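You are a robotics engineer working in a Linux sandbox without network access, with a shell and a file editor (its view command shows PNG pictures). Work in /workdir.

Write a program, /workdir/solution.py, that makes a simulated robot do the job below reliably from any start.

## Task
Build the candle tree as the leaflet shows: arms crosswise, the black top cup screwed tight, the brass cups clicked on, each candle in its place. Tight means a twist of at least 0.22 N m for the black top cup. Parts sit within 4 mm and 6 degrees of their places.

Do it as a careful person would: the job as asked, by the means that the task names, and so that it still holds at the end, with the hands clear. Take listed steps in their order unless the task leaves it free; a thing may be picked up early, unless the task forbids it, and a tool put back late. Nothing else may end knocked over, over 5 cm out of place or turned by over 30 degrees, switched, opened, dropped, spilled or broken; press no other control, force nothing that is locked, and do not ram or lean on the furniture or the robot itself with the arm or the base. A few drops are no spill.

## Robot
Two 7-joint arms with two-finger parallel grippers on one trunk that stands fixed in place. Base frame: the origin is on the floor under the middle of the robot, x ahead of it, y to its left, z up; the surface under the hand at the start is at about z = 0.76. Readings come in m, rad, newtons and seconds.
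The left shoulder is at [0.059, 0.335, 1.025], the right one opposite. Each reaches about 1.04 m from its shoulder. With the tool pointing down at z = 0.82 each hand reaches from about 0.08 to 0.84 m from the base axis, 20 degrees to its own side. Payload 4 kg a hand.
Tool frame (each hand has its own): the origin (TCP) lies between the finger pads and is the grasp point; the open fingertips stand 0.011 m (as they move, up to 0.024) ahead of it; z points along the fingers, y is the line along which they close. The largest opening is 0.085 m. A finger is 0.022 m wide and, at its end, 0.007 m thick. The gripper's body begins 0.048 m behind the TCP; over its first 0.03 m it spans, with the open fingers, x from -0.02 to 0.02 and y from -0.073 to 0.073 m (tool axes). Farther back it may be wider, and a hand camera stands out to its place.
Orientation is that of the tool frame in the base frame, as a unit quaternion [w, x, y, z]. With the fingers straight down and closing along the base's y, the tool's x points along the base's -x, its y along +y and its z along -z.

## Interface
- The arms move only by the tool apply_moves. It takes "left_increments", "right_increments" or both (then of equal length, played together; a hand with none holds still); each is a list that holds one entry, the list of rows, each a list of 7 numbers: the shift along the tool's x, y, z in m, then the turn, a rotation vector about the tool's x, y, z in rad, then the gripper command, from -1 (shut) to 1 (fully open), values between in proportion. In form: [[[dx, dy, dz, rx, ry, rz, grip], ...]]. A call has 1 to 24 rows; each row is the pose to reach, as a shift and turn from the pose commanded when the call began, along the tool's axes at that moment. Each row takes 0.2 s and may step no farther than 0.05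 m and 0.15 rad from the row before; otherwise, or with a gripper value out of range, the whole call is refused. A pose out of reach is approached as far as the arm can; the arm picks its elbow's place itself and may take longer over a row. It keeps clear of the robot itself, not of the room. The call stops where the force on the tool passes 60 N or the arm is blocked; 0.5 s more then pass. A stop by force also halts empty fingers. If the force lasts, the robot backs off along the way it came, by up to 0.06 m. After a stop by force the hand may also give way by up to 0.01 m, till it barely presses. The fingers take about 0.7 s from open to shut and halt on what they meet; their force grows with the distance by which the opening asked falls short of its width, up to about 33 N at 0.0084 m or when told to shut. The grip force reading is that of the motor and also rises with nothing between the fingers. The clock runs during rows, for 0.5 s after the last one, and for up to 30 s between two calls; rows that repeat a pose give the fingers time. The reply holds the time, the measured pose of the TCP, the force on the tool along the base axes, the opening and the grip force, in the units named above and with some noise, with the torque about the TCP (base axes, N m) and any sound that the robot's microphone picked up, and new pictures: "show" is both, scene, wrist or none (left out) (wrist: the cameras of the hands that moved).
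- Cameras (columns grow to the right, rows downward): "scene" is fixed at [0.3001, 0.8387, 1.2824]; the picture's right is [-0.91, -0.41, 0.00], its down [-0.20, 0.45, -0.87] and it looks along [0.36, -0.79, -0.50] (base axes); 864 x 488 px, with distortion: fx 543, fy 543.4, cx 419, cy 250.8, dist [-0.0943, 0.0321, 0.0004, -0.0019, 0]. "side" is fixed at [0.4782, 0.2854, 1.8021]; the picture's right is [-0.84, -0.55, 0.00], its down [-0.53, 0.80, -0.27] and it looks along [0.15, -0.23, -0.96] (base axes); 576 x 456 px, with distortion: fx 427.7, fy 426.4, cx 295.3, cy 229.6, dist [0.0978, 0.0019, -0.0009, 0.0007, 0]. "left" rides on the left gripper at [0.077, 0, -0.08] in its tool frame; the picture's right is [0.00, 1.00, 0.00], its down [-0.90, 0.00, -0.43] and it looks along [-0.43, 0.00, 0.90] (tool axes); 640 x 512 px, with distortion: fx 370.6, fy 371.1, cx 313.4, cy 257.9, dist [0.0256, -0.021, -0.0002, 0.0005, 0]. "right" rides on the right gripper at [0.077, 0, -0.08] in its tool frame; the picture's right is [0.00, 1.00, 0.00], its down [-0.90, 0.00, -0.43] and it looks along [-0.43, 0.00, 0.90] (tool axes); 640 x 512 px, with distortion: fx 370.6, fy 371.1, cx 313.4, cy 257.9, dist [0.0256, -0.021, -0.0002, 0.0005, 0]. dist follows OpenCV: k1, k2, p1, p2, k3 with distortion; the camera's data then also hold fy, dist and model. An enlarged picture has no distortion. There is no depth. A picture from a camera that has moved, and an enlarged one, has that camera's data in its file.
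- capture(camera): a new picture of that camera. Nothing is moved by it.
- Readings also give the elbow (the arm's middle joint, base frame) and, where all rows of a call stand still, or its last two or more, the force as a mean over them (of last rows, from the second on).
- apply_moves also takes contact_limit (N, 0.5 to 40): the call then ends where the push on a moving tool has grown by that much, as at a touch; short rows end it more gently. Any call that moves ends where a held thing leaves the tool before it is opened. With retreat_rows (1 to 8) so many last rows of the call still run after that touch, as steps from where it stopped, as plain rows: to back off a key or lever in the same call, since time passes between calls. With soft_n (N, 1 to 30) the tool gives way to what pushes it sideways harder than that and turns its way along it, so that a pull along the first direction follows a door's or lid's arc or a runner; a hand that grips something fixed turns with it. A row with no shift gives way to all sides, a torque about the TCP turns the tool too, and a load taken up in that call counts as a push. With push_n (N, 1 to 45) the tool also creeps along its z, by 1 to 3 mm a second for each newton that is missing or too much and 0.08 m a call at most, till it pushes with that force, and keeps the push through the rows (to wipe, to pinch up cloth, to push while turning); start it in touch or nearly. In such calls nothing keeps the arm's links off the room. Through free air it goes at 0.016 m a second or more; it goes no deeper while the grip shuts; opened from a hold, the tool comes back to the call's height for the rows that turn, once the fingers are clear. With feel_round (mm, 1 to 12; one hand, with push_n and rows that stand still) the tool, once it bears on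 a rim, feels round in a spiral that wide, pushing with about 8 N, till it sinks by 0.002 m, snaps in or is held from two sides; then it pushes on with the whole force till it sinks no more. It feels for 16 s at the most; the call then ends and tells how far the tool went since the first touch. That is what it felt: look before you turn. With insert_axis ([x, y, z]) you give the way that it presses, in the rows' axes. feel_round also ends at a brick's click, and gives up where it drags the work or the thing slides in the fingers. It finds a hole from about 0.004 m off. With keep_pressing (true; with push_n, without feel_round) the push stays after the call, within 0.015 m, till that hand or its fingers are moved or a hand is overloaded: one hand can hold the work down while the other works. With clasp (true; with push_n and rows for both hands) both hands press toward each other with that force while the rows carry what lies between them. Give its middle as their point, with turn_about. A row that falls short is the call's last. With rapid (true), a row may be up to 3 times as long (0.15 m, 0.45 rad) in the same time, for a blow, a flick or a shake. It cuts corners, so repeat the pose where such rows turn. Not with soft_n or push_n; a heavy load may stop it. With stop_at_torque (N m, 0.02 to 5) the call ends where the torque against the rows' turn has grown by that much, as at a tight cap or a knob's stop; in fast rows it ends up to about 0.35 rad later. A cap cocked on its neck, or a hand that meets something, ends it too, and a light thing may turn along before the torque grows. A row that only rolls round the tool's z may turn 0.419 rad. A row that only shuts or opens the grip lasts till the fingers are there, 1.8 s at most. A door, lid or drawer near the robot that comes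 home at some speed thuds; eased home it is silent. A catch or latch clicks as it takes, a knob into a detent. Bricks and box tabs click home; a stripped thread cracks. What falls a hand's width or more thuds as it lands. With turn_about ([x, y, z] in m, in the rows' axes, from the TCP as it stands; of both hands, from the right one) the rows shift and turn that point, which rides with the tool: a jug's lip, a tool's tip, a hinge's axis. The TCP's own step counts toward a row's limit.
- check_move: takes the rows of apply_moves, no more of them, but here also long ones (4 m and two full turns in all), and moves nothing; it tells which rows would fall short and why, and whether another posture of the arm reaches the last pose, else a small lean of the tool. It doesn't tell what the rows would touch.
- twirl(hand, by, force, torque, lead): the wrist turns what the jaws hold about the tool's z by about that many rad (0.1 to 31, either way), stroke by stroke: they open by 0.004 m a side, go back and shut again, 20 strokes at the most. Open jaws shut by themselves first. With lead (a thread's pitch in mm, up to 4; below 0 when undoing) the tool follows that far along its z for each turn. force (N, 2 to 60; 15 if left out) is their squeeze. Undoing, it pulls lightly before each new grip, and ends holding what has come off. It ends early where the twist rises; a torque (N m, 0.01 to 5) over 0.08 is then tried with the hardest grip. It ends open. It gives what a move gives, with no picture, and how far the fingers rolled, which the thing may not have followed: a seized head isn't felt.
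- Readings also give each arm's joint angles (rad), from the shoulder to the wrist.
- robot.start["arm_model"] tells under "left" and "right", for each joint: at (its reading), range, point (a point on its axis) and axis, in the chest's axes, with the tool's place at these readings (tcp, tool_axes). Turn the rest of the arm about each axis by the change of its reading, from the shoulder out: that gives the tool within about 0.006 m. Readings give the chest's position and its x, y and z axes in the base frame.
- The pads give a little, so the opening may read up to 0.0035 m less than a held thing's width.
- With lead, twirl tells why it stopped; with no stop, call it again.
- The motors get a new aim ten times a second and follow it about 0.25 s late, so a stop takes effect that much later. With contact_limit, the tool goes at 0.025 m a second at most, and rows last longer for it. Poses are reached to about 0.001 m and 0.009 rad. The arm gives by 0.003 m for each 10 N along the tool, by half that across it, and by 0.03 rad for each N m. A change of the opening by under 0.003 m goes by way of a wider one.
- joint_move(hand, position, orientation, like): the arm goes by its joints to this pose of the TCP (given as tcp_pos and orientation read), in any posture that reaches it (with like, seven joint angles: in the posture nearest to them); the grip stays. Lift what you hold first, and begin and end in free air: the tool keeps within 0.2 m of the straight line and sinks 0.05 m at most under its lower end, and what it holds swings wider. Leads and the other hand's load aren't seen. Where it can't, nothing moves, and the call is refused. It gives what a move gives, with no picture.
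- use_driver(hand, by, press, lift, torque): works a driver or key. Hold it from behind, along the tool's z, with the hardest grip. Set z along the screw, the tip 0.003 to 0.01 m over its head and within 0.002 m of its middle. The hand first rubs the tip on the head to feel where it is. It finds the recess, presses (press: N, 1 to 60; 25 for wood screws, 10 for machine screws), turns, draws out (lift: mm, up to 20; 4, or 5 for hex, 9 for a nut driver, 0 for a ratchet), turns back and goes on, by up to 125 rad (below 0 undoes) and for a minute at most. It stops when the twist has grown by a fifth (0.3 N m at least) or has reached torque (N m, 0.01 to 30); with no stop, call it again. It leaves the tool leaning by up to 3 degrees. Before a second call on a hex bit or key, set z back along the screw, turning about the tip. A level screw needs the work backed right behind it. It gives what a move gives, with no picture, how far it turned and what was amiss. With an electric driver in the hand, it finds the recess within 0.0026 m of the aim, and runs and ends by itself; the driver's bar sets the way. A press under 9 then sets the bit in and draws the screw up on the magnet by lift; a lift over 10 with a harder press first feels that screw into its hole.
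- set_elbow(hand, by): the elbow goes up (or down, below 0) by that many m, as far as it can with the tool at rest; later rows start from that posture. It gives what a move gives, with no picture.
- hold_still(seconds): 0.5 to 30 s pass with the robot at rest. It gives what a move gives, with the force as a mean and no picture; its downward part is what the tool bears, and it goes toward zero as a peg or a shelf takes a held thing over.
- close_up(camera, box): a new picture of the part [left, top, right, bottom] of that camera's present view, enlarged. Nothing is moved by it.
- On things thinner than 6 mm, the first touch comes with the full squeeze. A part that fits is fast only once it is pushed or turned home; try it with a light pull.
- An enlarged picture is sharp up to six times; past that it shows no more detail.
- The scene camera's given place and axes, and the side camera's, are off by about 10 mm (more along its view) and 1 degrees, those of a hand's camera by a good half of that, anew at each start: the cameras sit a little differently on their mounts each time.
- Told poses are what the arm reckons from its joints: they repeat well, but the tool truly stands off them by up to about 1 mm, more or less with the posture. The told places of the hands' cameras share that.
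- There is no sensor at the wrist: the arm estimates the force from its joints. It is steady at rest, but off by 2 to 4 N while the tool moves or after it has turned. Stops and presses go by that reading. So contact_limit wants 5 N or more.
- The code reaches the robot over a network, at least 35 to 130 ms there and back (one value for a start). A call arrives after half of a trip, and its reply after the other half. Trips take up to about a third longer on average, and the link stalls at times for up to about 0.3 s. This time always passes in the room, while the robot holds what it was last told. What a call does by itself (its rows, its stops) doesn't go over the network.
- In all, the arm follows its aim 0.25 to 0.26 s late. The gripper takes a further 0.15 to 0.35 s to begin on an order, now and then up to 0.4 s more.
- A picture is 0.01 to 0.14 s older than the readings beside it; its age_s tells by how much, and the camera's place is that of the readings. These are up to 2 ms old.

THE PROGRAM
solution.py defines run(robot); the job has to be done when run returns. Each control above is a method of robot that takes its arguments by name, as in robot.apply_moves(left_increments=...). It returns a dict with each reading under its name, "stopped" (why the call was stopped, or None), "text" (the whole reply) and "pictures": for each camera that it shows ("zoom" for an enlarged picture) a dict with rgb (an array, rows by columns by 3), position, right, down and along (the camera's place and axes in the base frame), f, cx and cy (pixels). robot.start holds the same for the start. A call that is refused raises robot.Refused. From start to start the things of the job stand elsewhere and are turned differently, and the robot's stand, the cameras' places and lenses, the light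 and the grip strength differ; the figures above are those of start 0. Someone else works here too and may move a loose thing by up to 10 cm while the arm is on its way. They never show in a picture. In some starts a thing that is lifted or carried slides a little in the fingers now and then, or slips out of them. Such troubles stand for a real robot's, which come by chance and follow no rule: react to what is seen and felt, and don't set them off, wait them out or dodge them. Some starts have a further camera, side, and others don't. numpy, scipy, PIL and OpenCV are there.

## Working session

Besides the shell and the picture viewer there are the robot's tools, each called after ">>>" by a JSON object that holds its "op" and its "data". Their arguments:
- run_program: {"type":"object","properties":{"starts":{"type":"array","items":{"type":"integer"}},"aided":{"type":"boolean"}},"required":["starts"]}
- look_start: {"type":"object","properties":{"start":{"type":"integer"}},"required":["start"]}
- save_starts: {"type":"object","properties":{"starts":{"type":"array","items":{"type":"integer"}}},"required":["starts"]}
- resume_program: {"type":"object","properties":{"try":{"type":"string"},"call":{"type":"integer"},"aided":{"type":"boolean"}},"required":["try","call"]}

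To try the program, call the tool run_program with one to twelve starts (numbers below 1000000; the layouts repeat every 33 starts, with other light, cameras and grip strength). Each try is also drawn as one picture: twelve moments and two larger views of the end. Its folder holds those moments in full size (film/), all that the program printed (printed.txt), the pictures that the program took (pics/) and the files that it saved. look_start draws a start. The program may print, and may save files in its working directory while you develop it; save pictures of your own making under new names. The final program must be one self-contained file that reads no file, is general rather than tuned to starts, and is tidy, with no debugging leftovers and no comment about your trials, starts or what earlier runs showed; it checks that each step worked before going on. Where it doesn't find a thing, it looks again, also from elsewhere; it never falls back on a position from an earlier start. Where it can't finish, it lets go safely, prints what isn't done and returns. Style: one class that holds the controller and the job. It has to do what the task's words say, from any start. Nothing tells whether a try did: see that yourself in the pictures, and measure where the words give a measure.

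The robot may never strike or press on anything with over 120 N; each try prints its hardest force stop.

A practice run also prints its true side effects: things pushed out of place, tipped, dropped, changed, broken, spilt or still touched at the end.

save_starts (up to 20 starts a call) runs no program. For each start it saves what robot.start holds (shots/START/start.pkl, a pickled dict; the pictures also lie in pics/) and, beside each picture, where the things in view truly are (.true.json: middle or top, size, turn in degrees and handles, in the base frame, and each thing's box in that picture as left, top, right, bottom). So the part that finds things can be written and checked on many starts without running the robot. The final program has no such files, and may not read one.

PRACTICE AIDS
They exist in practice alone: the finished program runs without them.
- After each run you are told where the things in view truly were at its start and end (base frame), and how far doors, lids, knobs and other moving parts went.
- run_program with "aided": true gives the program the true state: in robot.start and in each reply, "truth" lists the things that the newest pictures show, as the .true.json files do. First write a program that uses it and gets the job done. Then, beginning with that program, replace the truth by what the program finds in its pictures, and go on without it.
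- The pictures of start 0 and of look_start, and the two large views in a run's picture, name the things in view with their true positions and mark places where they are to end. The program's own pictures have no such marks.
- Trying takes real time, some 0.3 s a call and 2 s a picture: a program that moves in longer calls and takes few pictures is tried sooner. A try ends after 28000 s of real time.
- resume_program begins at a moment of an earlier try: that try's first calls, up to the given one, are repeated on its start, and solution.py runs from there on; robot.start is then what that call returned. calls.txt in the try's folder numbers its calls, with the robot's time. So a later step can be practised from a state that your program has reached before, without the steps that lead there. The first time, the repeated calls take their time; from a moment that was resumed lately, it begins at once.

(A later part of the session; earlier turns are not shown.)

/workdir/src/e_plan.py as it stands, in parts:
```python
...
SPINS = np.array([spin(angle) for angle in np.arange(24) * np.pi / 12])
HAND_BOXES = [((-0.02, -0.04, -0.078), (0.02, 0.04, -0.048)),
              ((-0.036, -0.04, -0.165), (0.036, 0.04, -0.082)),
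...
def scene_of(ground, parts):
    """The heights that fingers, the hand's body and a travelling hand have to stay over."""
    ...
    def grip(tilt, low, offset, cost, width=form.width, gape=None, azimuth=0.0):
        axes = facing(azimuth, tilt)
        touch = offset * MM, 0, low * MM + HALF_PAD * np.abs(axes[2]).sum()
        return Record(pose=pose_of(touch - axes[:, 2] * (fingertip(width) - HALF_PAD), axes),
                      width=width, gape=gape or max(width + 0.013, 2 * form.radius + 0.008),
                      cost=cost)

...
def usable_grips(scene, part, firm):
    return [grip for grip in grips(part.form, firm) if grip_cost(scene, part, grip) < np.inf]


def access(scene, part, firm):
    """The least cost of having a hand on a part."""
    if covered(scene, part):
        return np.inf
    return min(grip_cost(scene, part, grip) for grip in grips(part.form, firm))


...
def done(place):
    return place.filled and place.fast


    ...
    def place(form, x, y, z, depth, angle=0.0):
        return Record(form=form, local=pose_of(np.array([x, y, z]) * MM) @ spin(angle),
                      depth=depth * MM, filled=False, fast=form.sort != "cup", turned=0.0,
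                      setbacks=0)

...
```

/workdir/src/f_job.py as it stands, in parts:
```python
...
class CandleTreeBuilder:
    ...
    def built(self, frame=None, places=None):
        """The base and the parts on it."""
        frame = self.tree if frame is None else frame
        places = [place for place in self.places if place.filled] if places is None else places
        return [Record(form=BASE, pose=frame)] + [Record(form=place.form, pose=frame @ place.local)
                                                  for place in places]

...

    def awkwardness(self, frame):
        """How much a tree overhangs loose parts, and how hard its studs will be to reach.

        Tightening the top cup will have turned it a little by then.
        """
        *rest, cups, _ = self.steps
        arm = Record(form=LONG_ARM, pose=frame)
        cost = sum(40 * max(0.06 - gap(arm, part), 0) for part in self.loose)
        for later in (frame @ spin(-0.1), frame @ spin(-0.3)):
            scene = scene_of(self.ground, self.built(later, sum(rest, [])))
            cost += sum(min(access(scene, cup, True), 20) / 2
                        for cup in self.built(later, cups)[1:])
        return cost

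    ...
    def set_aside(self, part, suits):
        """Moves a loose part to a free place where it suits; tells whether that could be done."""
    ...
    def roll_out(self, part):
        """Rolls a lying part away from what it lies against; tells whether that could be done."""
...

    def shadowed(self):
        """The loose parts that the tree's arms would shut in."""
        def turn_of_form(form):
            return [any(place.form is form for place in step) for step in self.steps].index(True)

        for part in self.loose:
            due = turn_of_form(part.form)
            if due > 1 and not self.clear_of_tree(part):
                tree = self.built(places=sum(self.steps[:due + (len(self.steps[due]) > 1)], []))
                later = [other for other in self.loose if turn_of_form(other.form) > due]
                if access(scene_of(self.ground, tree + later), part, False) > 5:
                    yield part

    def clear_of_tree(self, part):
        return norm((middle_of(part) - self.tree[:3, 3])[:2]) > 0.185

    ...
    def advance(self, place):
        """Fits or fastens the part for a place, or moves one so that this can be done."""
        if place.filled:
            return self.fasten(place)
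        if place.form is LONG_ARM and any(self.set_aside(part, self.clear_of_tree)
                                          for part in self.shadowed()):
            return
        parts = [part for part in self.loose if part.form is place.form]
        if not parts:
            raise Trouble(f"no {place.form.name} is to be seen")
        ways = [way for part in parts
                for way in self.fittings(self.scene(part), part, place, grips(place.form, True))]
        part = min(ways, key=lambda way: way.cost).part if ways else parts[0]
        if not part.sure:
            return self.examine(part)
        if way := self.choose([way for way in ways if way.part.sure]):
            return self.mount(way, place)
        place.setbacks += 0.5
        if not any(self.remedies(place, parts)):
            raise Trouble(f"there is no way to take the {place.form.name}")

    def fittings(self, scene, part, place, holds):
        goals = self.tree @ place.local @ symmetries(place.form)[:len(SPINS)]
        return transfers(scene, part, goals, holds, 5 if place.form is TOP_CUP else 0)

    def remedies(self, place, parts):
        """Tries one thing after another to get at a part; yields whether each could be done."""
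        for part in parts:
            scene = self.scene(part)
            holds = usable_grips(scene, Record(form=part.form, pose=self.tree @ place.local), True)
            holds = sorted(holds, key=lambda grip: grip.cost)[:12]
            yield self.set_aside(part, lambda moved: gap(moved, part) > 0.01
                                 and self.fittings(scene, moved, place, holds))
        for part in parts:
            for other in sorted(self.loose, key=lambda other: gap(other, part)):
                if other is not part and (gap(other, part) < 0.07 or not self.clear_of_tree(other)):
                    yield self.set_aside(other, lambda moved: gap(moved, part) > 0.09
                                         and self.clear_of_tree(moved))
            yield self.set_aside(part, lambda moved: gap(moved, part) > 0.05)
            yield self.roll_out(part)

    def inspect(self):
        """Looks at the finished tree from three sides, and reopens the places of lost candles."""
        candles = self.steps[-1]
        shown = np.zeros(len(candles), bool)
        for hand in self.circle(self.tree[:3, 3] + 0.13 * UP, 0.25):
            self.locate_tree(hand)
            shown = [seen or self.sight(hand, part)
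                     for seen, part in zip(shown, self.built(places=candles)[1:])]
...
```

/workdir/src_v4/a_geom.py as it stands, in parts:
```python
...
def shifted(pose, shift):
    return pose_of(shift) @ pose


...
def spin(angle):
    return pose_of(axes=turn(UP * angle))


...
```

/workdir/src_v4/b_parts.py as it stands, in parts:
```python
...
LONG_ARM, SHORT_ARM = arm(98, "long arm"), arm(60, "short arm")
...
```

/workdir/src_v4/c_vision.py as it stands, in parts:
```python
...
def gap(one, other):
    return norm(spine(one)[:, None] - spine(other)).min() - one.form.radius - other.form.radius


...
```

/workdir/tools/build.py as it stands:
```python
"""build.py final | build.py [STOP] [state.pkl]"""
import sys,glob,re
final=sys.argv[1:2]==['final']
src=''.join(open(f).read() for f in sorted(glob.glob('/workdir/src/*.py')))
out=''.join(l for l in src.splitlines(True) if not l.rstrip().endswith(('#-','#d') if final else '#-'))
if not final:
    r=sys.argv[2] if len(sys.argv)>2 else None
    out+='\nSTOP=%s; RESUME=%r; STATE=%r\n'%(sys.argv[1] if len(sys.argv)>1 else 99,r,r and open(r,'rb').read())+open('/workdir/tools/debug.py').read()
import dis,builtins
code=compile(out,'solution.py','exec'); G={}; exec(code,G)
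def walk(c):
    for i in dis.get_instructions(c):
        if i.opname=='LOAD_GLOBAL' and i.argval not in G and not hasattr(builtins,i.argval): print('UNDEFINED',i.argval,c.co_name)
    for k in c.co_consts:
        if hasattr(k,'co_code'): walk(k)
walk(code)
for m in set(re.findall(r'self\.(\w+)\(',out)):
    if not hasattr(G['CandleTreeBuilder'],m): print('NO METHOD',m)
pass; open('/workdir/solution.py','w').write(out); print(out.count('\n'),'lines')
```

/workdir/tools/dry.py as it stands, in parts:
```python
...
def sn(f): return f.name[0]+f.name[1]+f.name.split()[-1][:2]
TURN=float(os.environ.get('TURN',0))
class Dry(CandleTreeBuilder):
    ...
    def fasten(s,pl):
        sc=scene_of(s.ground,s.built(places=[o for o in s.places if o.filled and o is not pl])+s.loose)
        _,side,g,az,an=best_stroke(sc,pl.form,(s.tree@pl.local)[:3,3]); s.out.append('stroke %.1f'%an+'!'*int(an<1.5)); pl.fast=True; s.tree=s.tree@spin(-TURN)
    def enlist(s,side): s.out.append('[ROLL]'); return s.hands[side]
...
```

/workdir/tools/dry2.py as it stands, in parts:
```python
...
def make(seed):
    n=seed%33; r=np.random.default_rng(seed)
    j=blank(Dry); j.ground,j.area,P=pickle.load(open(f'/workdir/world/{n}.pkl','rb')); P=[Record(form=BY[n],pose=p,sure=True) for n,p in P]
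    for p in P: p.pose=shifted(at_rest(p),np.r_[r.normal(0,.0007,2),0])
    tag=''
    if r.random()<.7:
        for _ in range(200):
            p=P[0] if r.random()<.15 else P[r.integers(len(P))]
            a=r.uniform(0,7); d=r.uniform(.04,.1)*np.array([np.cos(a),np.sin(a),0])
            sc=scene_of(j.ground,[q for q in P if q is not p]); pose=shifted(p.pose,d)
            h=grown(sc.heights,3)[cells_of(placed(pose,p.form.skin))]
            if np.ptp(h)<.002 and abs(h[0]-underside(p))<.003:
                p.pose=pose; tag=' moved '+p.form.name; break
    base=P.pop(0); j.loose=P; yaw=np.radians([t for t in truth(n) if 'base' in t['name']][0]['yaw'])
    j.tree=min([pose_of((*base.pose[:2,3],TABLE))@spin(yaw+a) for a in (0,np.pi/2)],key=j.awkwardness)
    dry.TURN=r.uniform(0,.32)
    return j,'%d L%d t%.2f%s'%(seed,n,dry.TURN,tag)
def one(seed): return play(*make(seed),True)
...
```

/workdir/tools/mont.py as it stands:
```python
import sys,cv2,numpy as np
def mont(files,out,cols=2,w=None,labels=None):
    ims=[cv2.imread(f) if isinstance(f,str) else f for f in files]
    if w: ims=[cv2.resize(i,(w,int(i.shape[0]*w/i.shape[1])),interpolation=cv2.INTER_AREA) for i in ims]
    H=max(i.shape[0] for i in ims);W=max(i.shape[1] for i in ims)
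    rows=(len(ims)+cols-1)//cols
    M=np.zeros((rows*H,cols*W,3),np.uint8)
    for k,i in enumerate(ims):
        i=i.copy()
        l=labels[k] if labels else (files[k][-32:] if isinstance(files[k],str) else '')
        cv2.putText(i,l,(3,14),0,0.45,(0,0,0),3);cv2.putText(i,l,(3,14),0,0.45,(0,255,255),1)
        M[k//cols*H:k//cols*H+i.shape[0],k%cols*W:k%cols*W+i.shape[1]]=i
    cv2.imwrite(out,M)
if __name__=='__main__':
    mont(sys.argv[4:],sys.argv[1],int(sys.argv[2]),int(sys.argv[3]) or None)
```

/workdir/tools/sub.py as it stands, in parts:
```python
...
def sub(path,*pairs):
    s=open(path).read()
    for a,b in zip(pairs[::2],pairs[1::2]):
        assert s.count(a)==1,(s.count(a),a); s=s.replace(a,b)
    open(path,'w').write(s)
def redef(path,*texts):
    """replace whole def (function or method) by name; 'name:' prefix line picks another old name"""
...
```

```bash
cd /workdir/tools && python - <<'E'
from sub import *
sub('/workdir/src/e_plan.py','''HAND_BOXES = [''','''DRAGS = (spin(-0.05), spin(-0.3))  # how little and how far tightening the top cup turns the tree
HAND_BOXES = [''')
redef('/workdir/src/f_job.py','''
    def awkwardness(self, frame):
        """How much a tree overhangs loose parts, and how hard its studs will be to reach."""
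        *rest, cups, _ = self.steps
        arm = Record(form=LONG_ARM, pose=frame)
        cost = sum(40 * max(0.06 - gap(arm, part), 0) for part in self.loose)
        for later in frame @ DRAGS:
            scene = scene_of(self.ground, self.built(later, sum(rest, [])))
            for cup in self.built(later, cups)[1:]:
                cost += min(access(scene, cup, True), 20) / len(DRAGS)
        return cost
''','''
    def shadowed(self):
        """The loose parts that the tree's arms would shut in."""
        def turn_of_form(form):
            return [any(place.form is form for place in step) for step in self.steps].index(True)

        for part in self.loose:
            due = turn_of_form(part.form)
            if due > 1 and not self.clear_of_tree(part):
                earlier = sum(self.steps[:due + (len(self.steps[due]) > 1)], [])
                later = [other for other in self.loose if turn_of_form(other.form) > due]
                trees = [self.built(frame, earlier) for frame in self.tree @ DRAGS]
                if access(scene_of(self.ground, sum(trees, later)), part, False) > 4:
                    yield part
''','''
    def remedies(self, place, parts):
        """Tries one thing after another to get at a part; yields whether each could be done."""
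        for part in parts:
            scene = self.scene(part)
            holds = usable_grips(scene, Record(form=part.form, pose=self.tree @ place.local), True)
            holds = sorted(holds, key=lambda grip: grip.cost)[:12]
            yield holds and self.set_aside(part, lambda moved: gap(moved, part) > 0.01
                                           and self.fittings(scene, moved, place, holds))
        for part in parts:
            yield self.make_room(part)
            yield self.set_aside(part, lambda moved: gap(moved, part) > 0.05)
            yield self.roll_out(part)

    def make_room(self, part):
        """Moves one of its neighbours away from a part; tells whether that could be done."""
        def suits(moved):
            return gap(moved, part) > 0.09 and self.clear_of_tree(moved)

        near = [other for other in sorted(self.loose, key=lambda other: gap(other, part))
                if gap(other, part) < 0.07 or not self.clear_of_tree(other)]
        return any(self.set_aside(other, suits) for other in near if other is not part)
''')
sub('/workdir/src/f_job.py','''        if place.form is LONG_ARM and any(self.set_aside(part, self.clear_of_tree)
                                          for part in self.shadowed()):
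            return
''','''        for part in self.shadowed() if place.form is LONG_ARM else []:
            if self.set_aside(part, self.clear_of_tree) or self.make_room(part):
                return
''')
sub('dry.py','s.tree=s.tree@spin(-TURN)','s.tree=shifted(s.tree@spin(-TURN),SLIDE)',"TURN=float(","SLIDE=np.zeros(3)\nTURN=float(")
sub('dry2.py','    dry.TURN=r.uniform(0,.32)\n','    dry.TURN=r.uniform(0,.32); dry.SLIDE=np.r_[r.uniform(-.01,.002),r.uniform(-.007,.002),0]\n')
E
OMP_NUM_THREADS=1 timeout 3000 python dry2.py "range(198)" > /workdir/v/dry2.txt 2>&1; grep '\*\*\|!' /workdir/v/dry2.txt | cut -c1-300
```

```text
Still running in the background as job /tmp/bash_jobs.1000/290056b24dfa (pid 9375).
```

View /workdir/runs/037_start224/film.png

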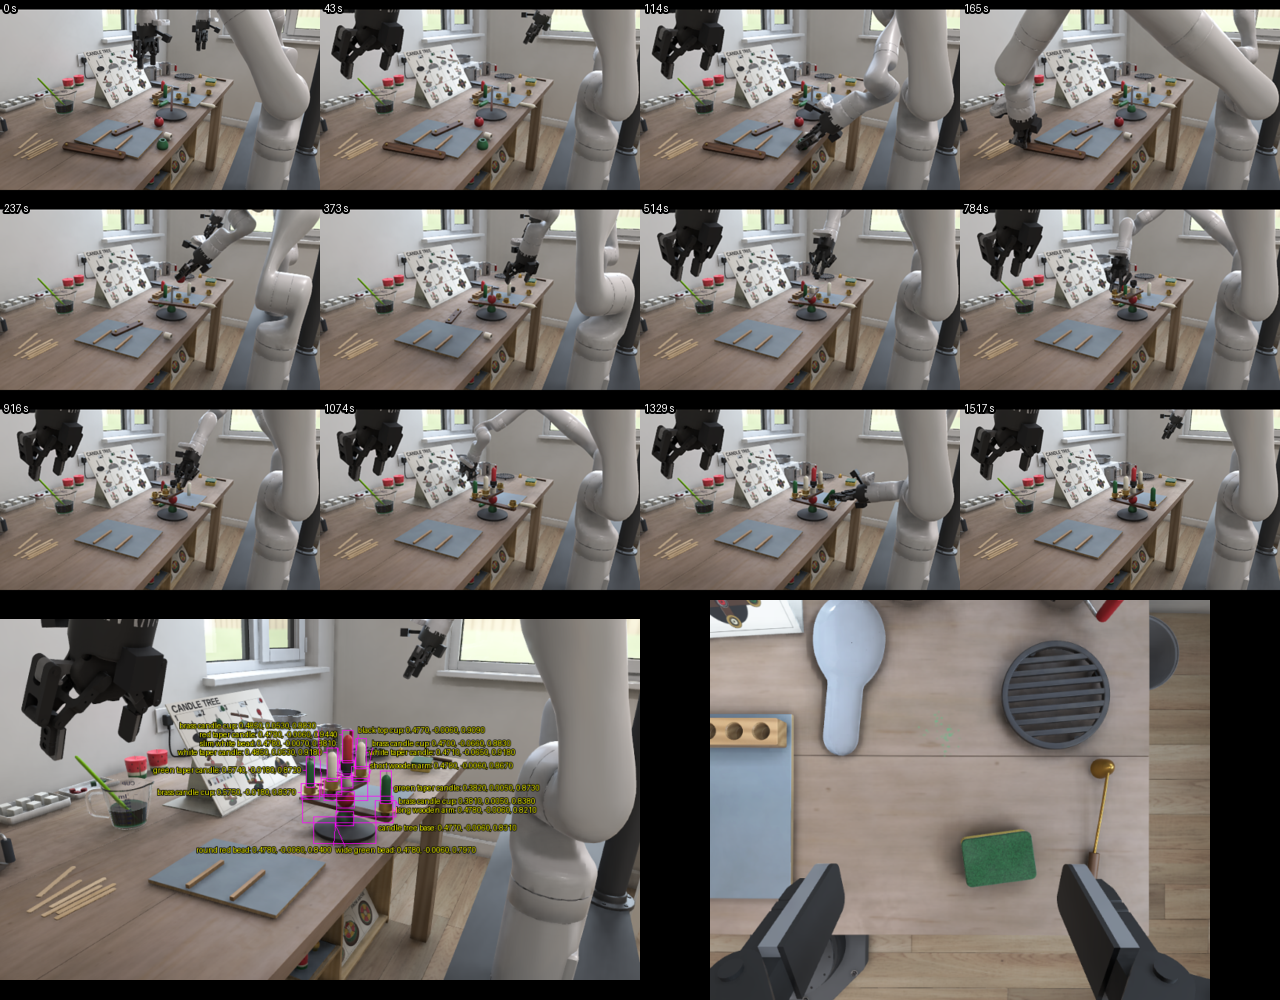

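```bash
cd /workdir; ls runs/037_start224/pics/*.png | wc -l; ls runs/037_start224/pics | grep -v json | tail -100 | tr '\n' ' '; wc -l v/dry2.txt;  grep '\*\*\|!' /workdir/v/dry2.txt | cut -c1-300
```

```text
266
628_zoom.png 630_zoom.png 636_zoom.png 637_right.png 638_zoom.png 640_zoom.png 645_zoom.png 648_zoom.png 650_zoom.png 654_zoom.png 655_right.png 657_zoom.png 659_zoom.png 665_zoom.png 668_zoom.png 670_zoom.png 674_zoom.png 675_right.png 676_zoom.png 678_zoom.png 683_zoom.png 685_zoom.png 687_zoom.png 689_zoom.png 693_zoom.png 700_left.png 702_left.png 704_left.png 706_left.png 708_left.png 710_left.png 714_right.png 716_right.png 718_right.png 720_right.png 723_right.png 725_right.png 730_zoom.png 732_zoom.png 734_zoom.png 738_zoom.png 740_zoom.png 742_zoom.png 746_zoom.png 748_zoom.png 753_zoom.png 754_left.png 755_zoom.png 757_zoom.png 762_zoom.png 764_zoom.png 766_zoom.png 768_zoom.png 773_zoom.png 775_zoom.png 780_zoom.png 788_zoom.png 790_zoom.png 792_zoom.png 797_zoom.png 799_zoom.png 804_zoom.png 805_right.png 806_zoom.png 808_zoom.png 815_zoom.png 821_zoom.png 823_zoom.png 825_zoom.png 828_left.png 830_left.png 832_left.png 834_left.png 836_left.png 838_left.png 842_right.png 844_right.png 847_right.png 849_right.png 851_right.png 853_right.png 858_zoom.png 860_zoom.png 862_zoom.png 867_zoom.png 869_zoom.png 871_zoom.png 875_zoom.png 877_zoom.png 882_zoom.png 883_left.png 884_zoom.png 886_zoom.png 894_zoom.png 896_left.png 897_zoom.png 898_zoom.png 899_zoom.png 900_zoom.png 901_zoom.png 121 v/dry2.txt
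33 L0 t0.27 moved white bead [0.71 0.11]: [grca 90>0 3.9 0.62,-0.37] [whca 90>0 5.4 0.62,0.57] brcu r6.5/+6! 13s
99 L0 t0.19 moved base [0.74 0.15]: [whca 90>0 6.8 0.62,-0.37] brcu r6.6/+6! [grca 90>0 5.5 0.62,0.02] 11s
```

```bash
cd /workdir/runs/037_start224/pics; python /workdir/tools/mont.py /workdir/v/m.png 4 400 799_zoom.png 804_zoom.png 806_zoom.png 808_zoom.png 815_zoom.png 821_zoom.png 823_zoom.png 825_zoom.png 860_zoom.png 869_zoom.png 884_zoom.png 886_zoom.png 894_zoom.png 896_left.png 897_zoom.png 898_zoom.png; ls ../film
```

```text
00_0s.png
01_43s.png
02_114s.png
03_165s.png
04_237s.png
05_373s.png
06_514s.png
07_784s.png
08_916s.png
09_1074s.png
10_1329s.png
11_1517s.png
```

View /workdir/v/m.png

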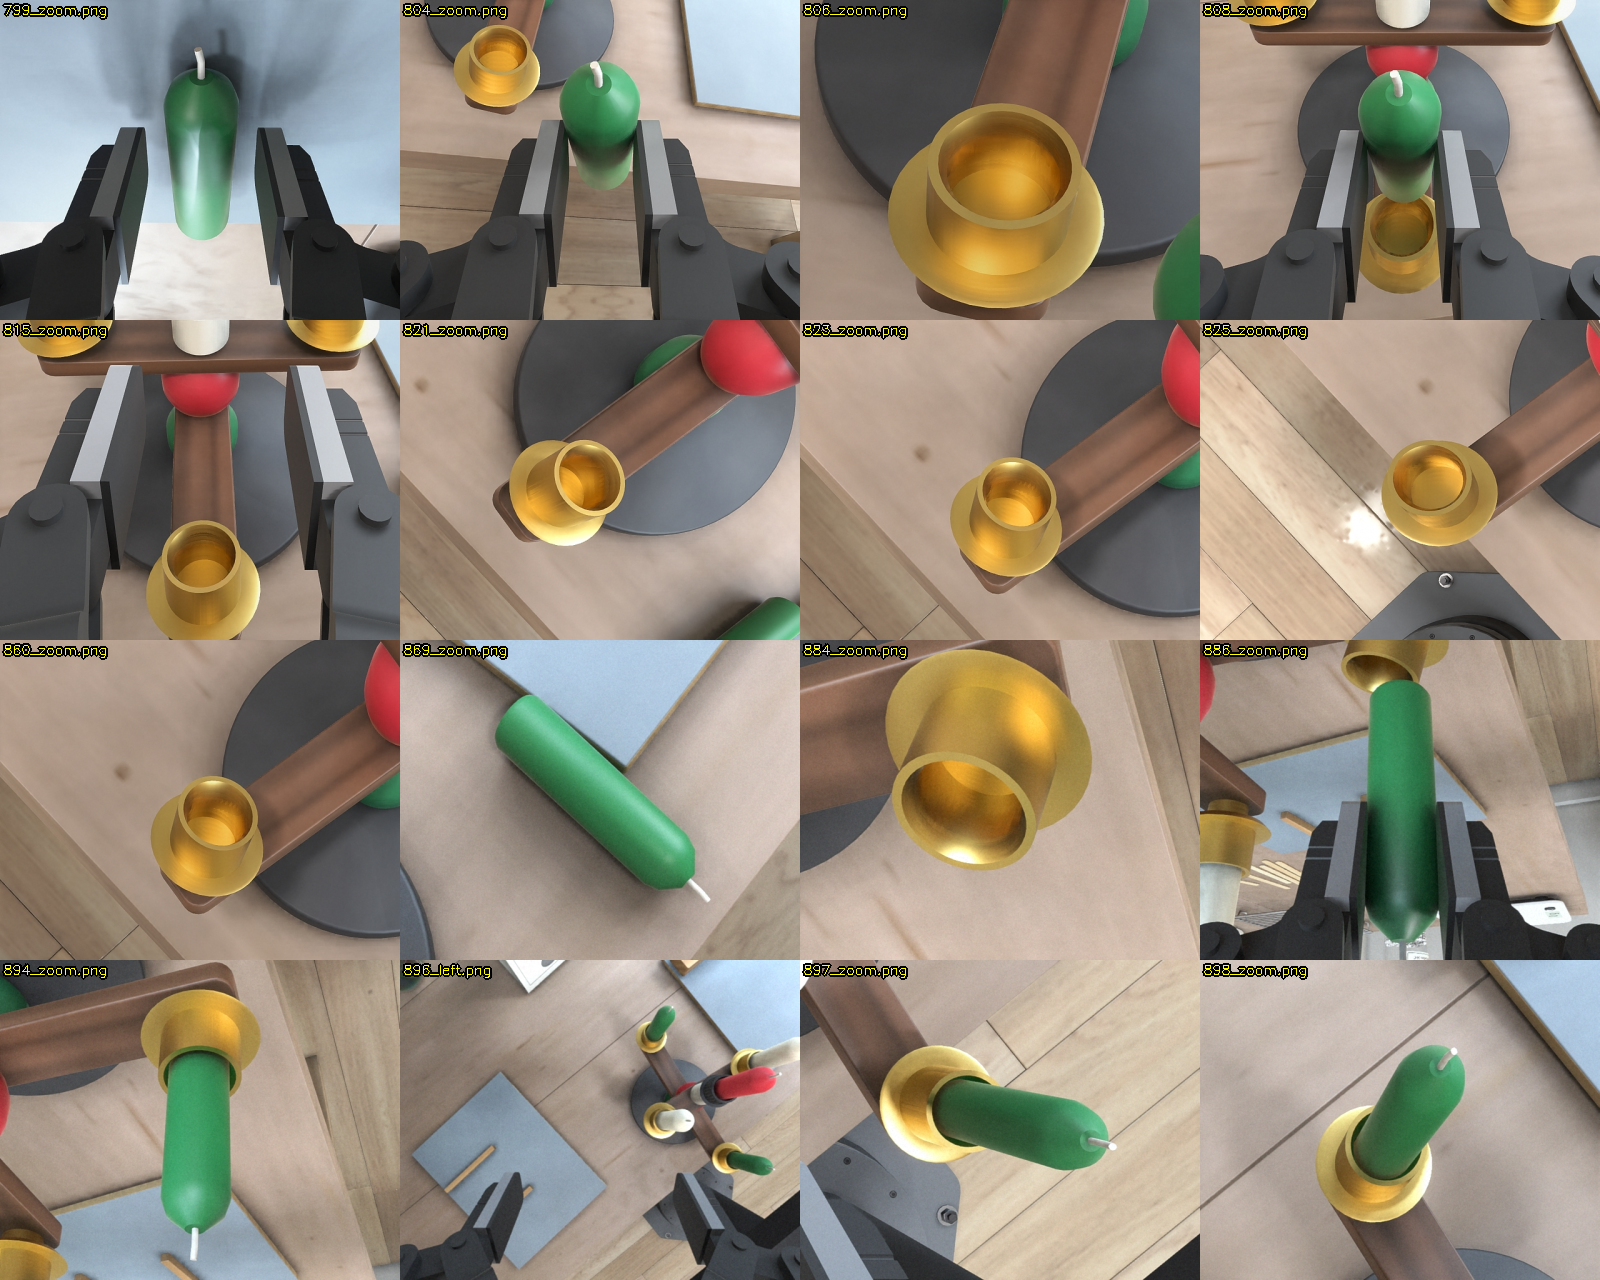

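```bash
cd /workdir; sleep 120; wc -l v/dry2.txt;  grep '\*\*\|!' /workdir/v/dry2.txt | cut -c1-300; echo; grep -E ' [4-9]\.[0-9] [0-9]' v/dry2.txt | cut -c1-220; awk '{n=gsub(/\[/,"[")-1; h[n]++} END{for(k in h) print k,h[k]}' v/dry2.txt
```

```text
195 v/dry2.txt
33 L0 t0.27 moved white bead [0.71 0.11]: [grca 90>0 3.9 0.62,-0.37] [whca 90>0 5.4 0.62,0.57] brcu r6.5/+6! 13s
99 L0 t0.19 moved base [0.74 0.15]: [whca 90>0 6.8 0.62,-0.37] brcu r6.6/+6! [grca 90>0 5.5 0.62,0.02] 11s
145 L13 t0.25 moved base [0.78 0.13]: [loar 11>0 2.3 0.62,-0.37] loar r7.9/+10! [whca 90>90 2.9 0.62,0.06] 19s

0 L0 t0.28 moved white candle [0.71 0.11]: [grca 90>0 3.9 0.62,-0.37] [whca 90>0 5.6 0.62,0.57] 13s
2 L2 t0.19 moved brass cup [0.64 0.01]: [whca 90>0 4.3 0.57,-0.25] [grca 90>90 2.0 0.60,-0.41] 34s
7 L7 t0.27 moved white candle [0.6 0.1]: [grca 90>0 4.3 0.48,-0.10] [whca 90>90 2.5 0.56,-0.34] 40s
12 L12 t0.06 [0.73 0.09]: [reca 90>90 5.3 0.62,0.28] 11s
25 L25 t0.03 moved black top cup [ 0.72 -0.06]: [reca 90>90 5.4 0.61,-0.49] [shar 24>0 1.6 0.61,0.44] 14s
33 L0 t0.27 moved white bead [0.71 0.11]: [grca 90>0 3.9 0.62,-0.37] [whca 90>0 5.4 0.62,0.57] brcu r6.5/+6! 13s
40 L7 t0.23 moved red bead [0.6 0.1]: [grca 90>0 4.3 0.48,-0.10] [whca 90>90 4.0 0.56,-0.34] 22s
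45 L12 t0.06 moved green candle [0.73 0.09]: [grca 0>0 0.7 0.62,0.32] [reca 90>90 5.2 0.61,-0.42] 14s
58 L25 t0.02 moved white bead [ 0.71 -0.06]: [reca 90>90 6.0 0.61,-0.49] [shar 24>0 1.6 0.61,0.44] 13s
65 L32 t0.14 moved base [0.66 0.02]: [reca 90>0 4.1 0.51,-0.08] [grca 90>90 2.0 0.53,-0.27] 28s
66 L0 t0.23 moved green bead [0.71 0.11]: [grca 90>0 4.0 0.62,-0.37] [whca 90>0 5.4 0.62,0.57] 11s
68 L2 t0.25 [0.64 0.01]: [whca 90>0 4.9 0.57,-0.25] [grca 90>90 2.0 0.60,-0.41] 31s
73 L7 t0.32 [0.59 0.1 ]: [grca 90>0 4.1 0.48,-0.10] [whca 90>90 4.0 0.56,-0.34] 22s
78 L12 t0.08 [0.73 0.09]: [reca 90>90 5.3 0.62,0.28] 10s
83 L17 t0.04 [0.65 0.14]: [whca 90>90 4.0 0.60,-0.11] 12s
91 L25 t0.13 moved black top cup [ 0.71 -0.06]: [reca 90>90 6.0 0.61,-0.49] [shar 24>0 1.6 0.61,0.44] 13s
99 L0 t0.19 moved base [0.74 0.15]: [whca 90>0 6.8 0.62,-0.37] brcu r6.6/+6! [grca 90>0 5.5 0.62,0.02] 11s
101 L2 t0.25 [0.63 0.01]: [whca 90>0 4.9 0.57,-0.25] [grca 90>90 2.0 0.60,-0.41] 32s
102 L3 t0.09 [0.71 0.21]: [whca 90>0 4.0 0.63,-0.05] 11s
106 L7 t0.28 [0.61 0.1 ]: [grca 90>0 3.6 0.48,-0.10] [whca 90>90 4.0 0.56,-0.34] 23s
111 L12 t0.07 [0.73 0.09]: [reca 90>90 5.3 0.62,0.28] 10s
124 L25 t0.14 [ 0.72 -0.06]: [reca 90>90 5.4 0.61,-0.49] [shar 24>0 1.6 0.61,0.44] 12s
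132 L0 t0.16 moved brass cup [0.71 0.11]: [grca 90>0 3.9 0.62,-0.37] [whca 90>0 5.6 0.62,0.57] [brcu 0>0 2.7 0.62,-0.10] 11s
134 L2 t0.09 moved red bead [0.64 0.02]: [whca 90>0 4.2 0.57,-0.25] [grca 90>90 1.8 0.60,-0.41] 32s
144 L12 t0.05 [0.74 0.09]: [reca 90>90 5.2 0.62,0.28] 11s
147 L15 t0.26 moved base [0.6  0.09]: [whca 90>90 5.0 0.58,-0.14] 13s
149 L17 t0.06 [0.65 0.15]: [whca 90>90 4.0 0.60,-0.10] 15s
157 L25 t0.19 [ 0.72 -0.07]: [reca 90>90 6.2 0.61,-0.49] [shar 24>0 1.6 0.61,0.44] 13s
164 L32 t0.09 moved white bead [0.59 0.05]: [reca 90>0 6.7 0.53,-0.20] [grca 90>90 2.0 0.53,-0.27] 27s
165 L0 t0.05 moved brass cup [0.71 0.11]: [grca 90>0 3.9 0.62,-0.37] [whca 90>0 5.7 0.62,0.57] 11s
167 L2 t0.22 moved brass cup [0.63 0.01]: [whca 90>0 5.4 0.57,-0.25] [grca 90>90 2.0 0.60,-0.41] 29s
168 L3 t0.31 moved brass cup [0.72 0.21]: [grca 90>0 2.2 0.61,-0.33] [whca 90>0 4.0 0.63,-0.05] 14s
172 L7 t0.09 moved brass cup [0.6 0.1]: [grca 90>0 4.7 0.48,-0.10] [whca 90>90 3.7 0.56,-0.34] 24s
177 L12 t0.14 [0.74 0.09]: [reca 90>90 5.3 0.62,0.28] 10s
188 L23 t0.04 moved base [0.61 0.07]: [grca 90>0 6.4 0.64,-0.21] 10s
190 L25 t0.29 moved red bead [ 0.71 -0.06]: [reca 90>90 6.2 0.61,-0.49] [shar 24>0 1.6 0.61,0.44] 11s
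192 L27 t0.27 moved green bead [ 0.62 -0.02]: [reca 90>0 6.0 0.60,0.43] 12s
0 76
1 54
2 49
3 15
4 1
```

```bash
cd /workdir; sleep 45; wc -l v/dry2.txt; grep -c '\*\*' v/dry2.txt; python tools/build.py final && awk 'length>100' solution.py; cp solution.py final_v2.py; rm -rf src_v5; cp -r src src_v5
```

```text
198 v/dry2.txt
0
1847 lines
```

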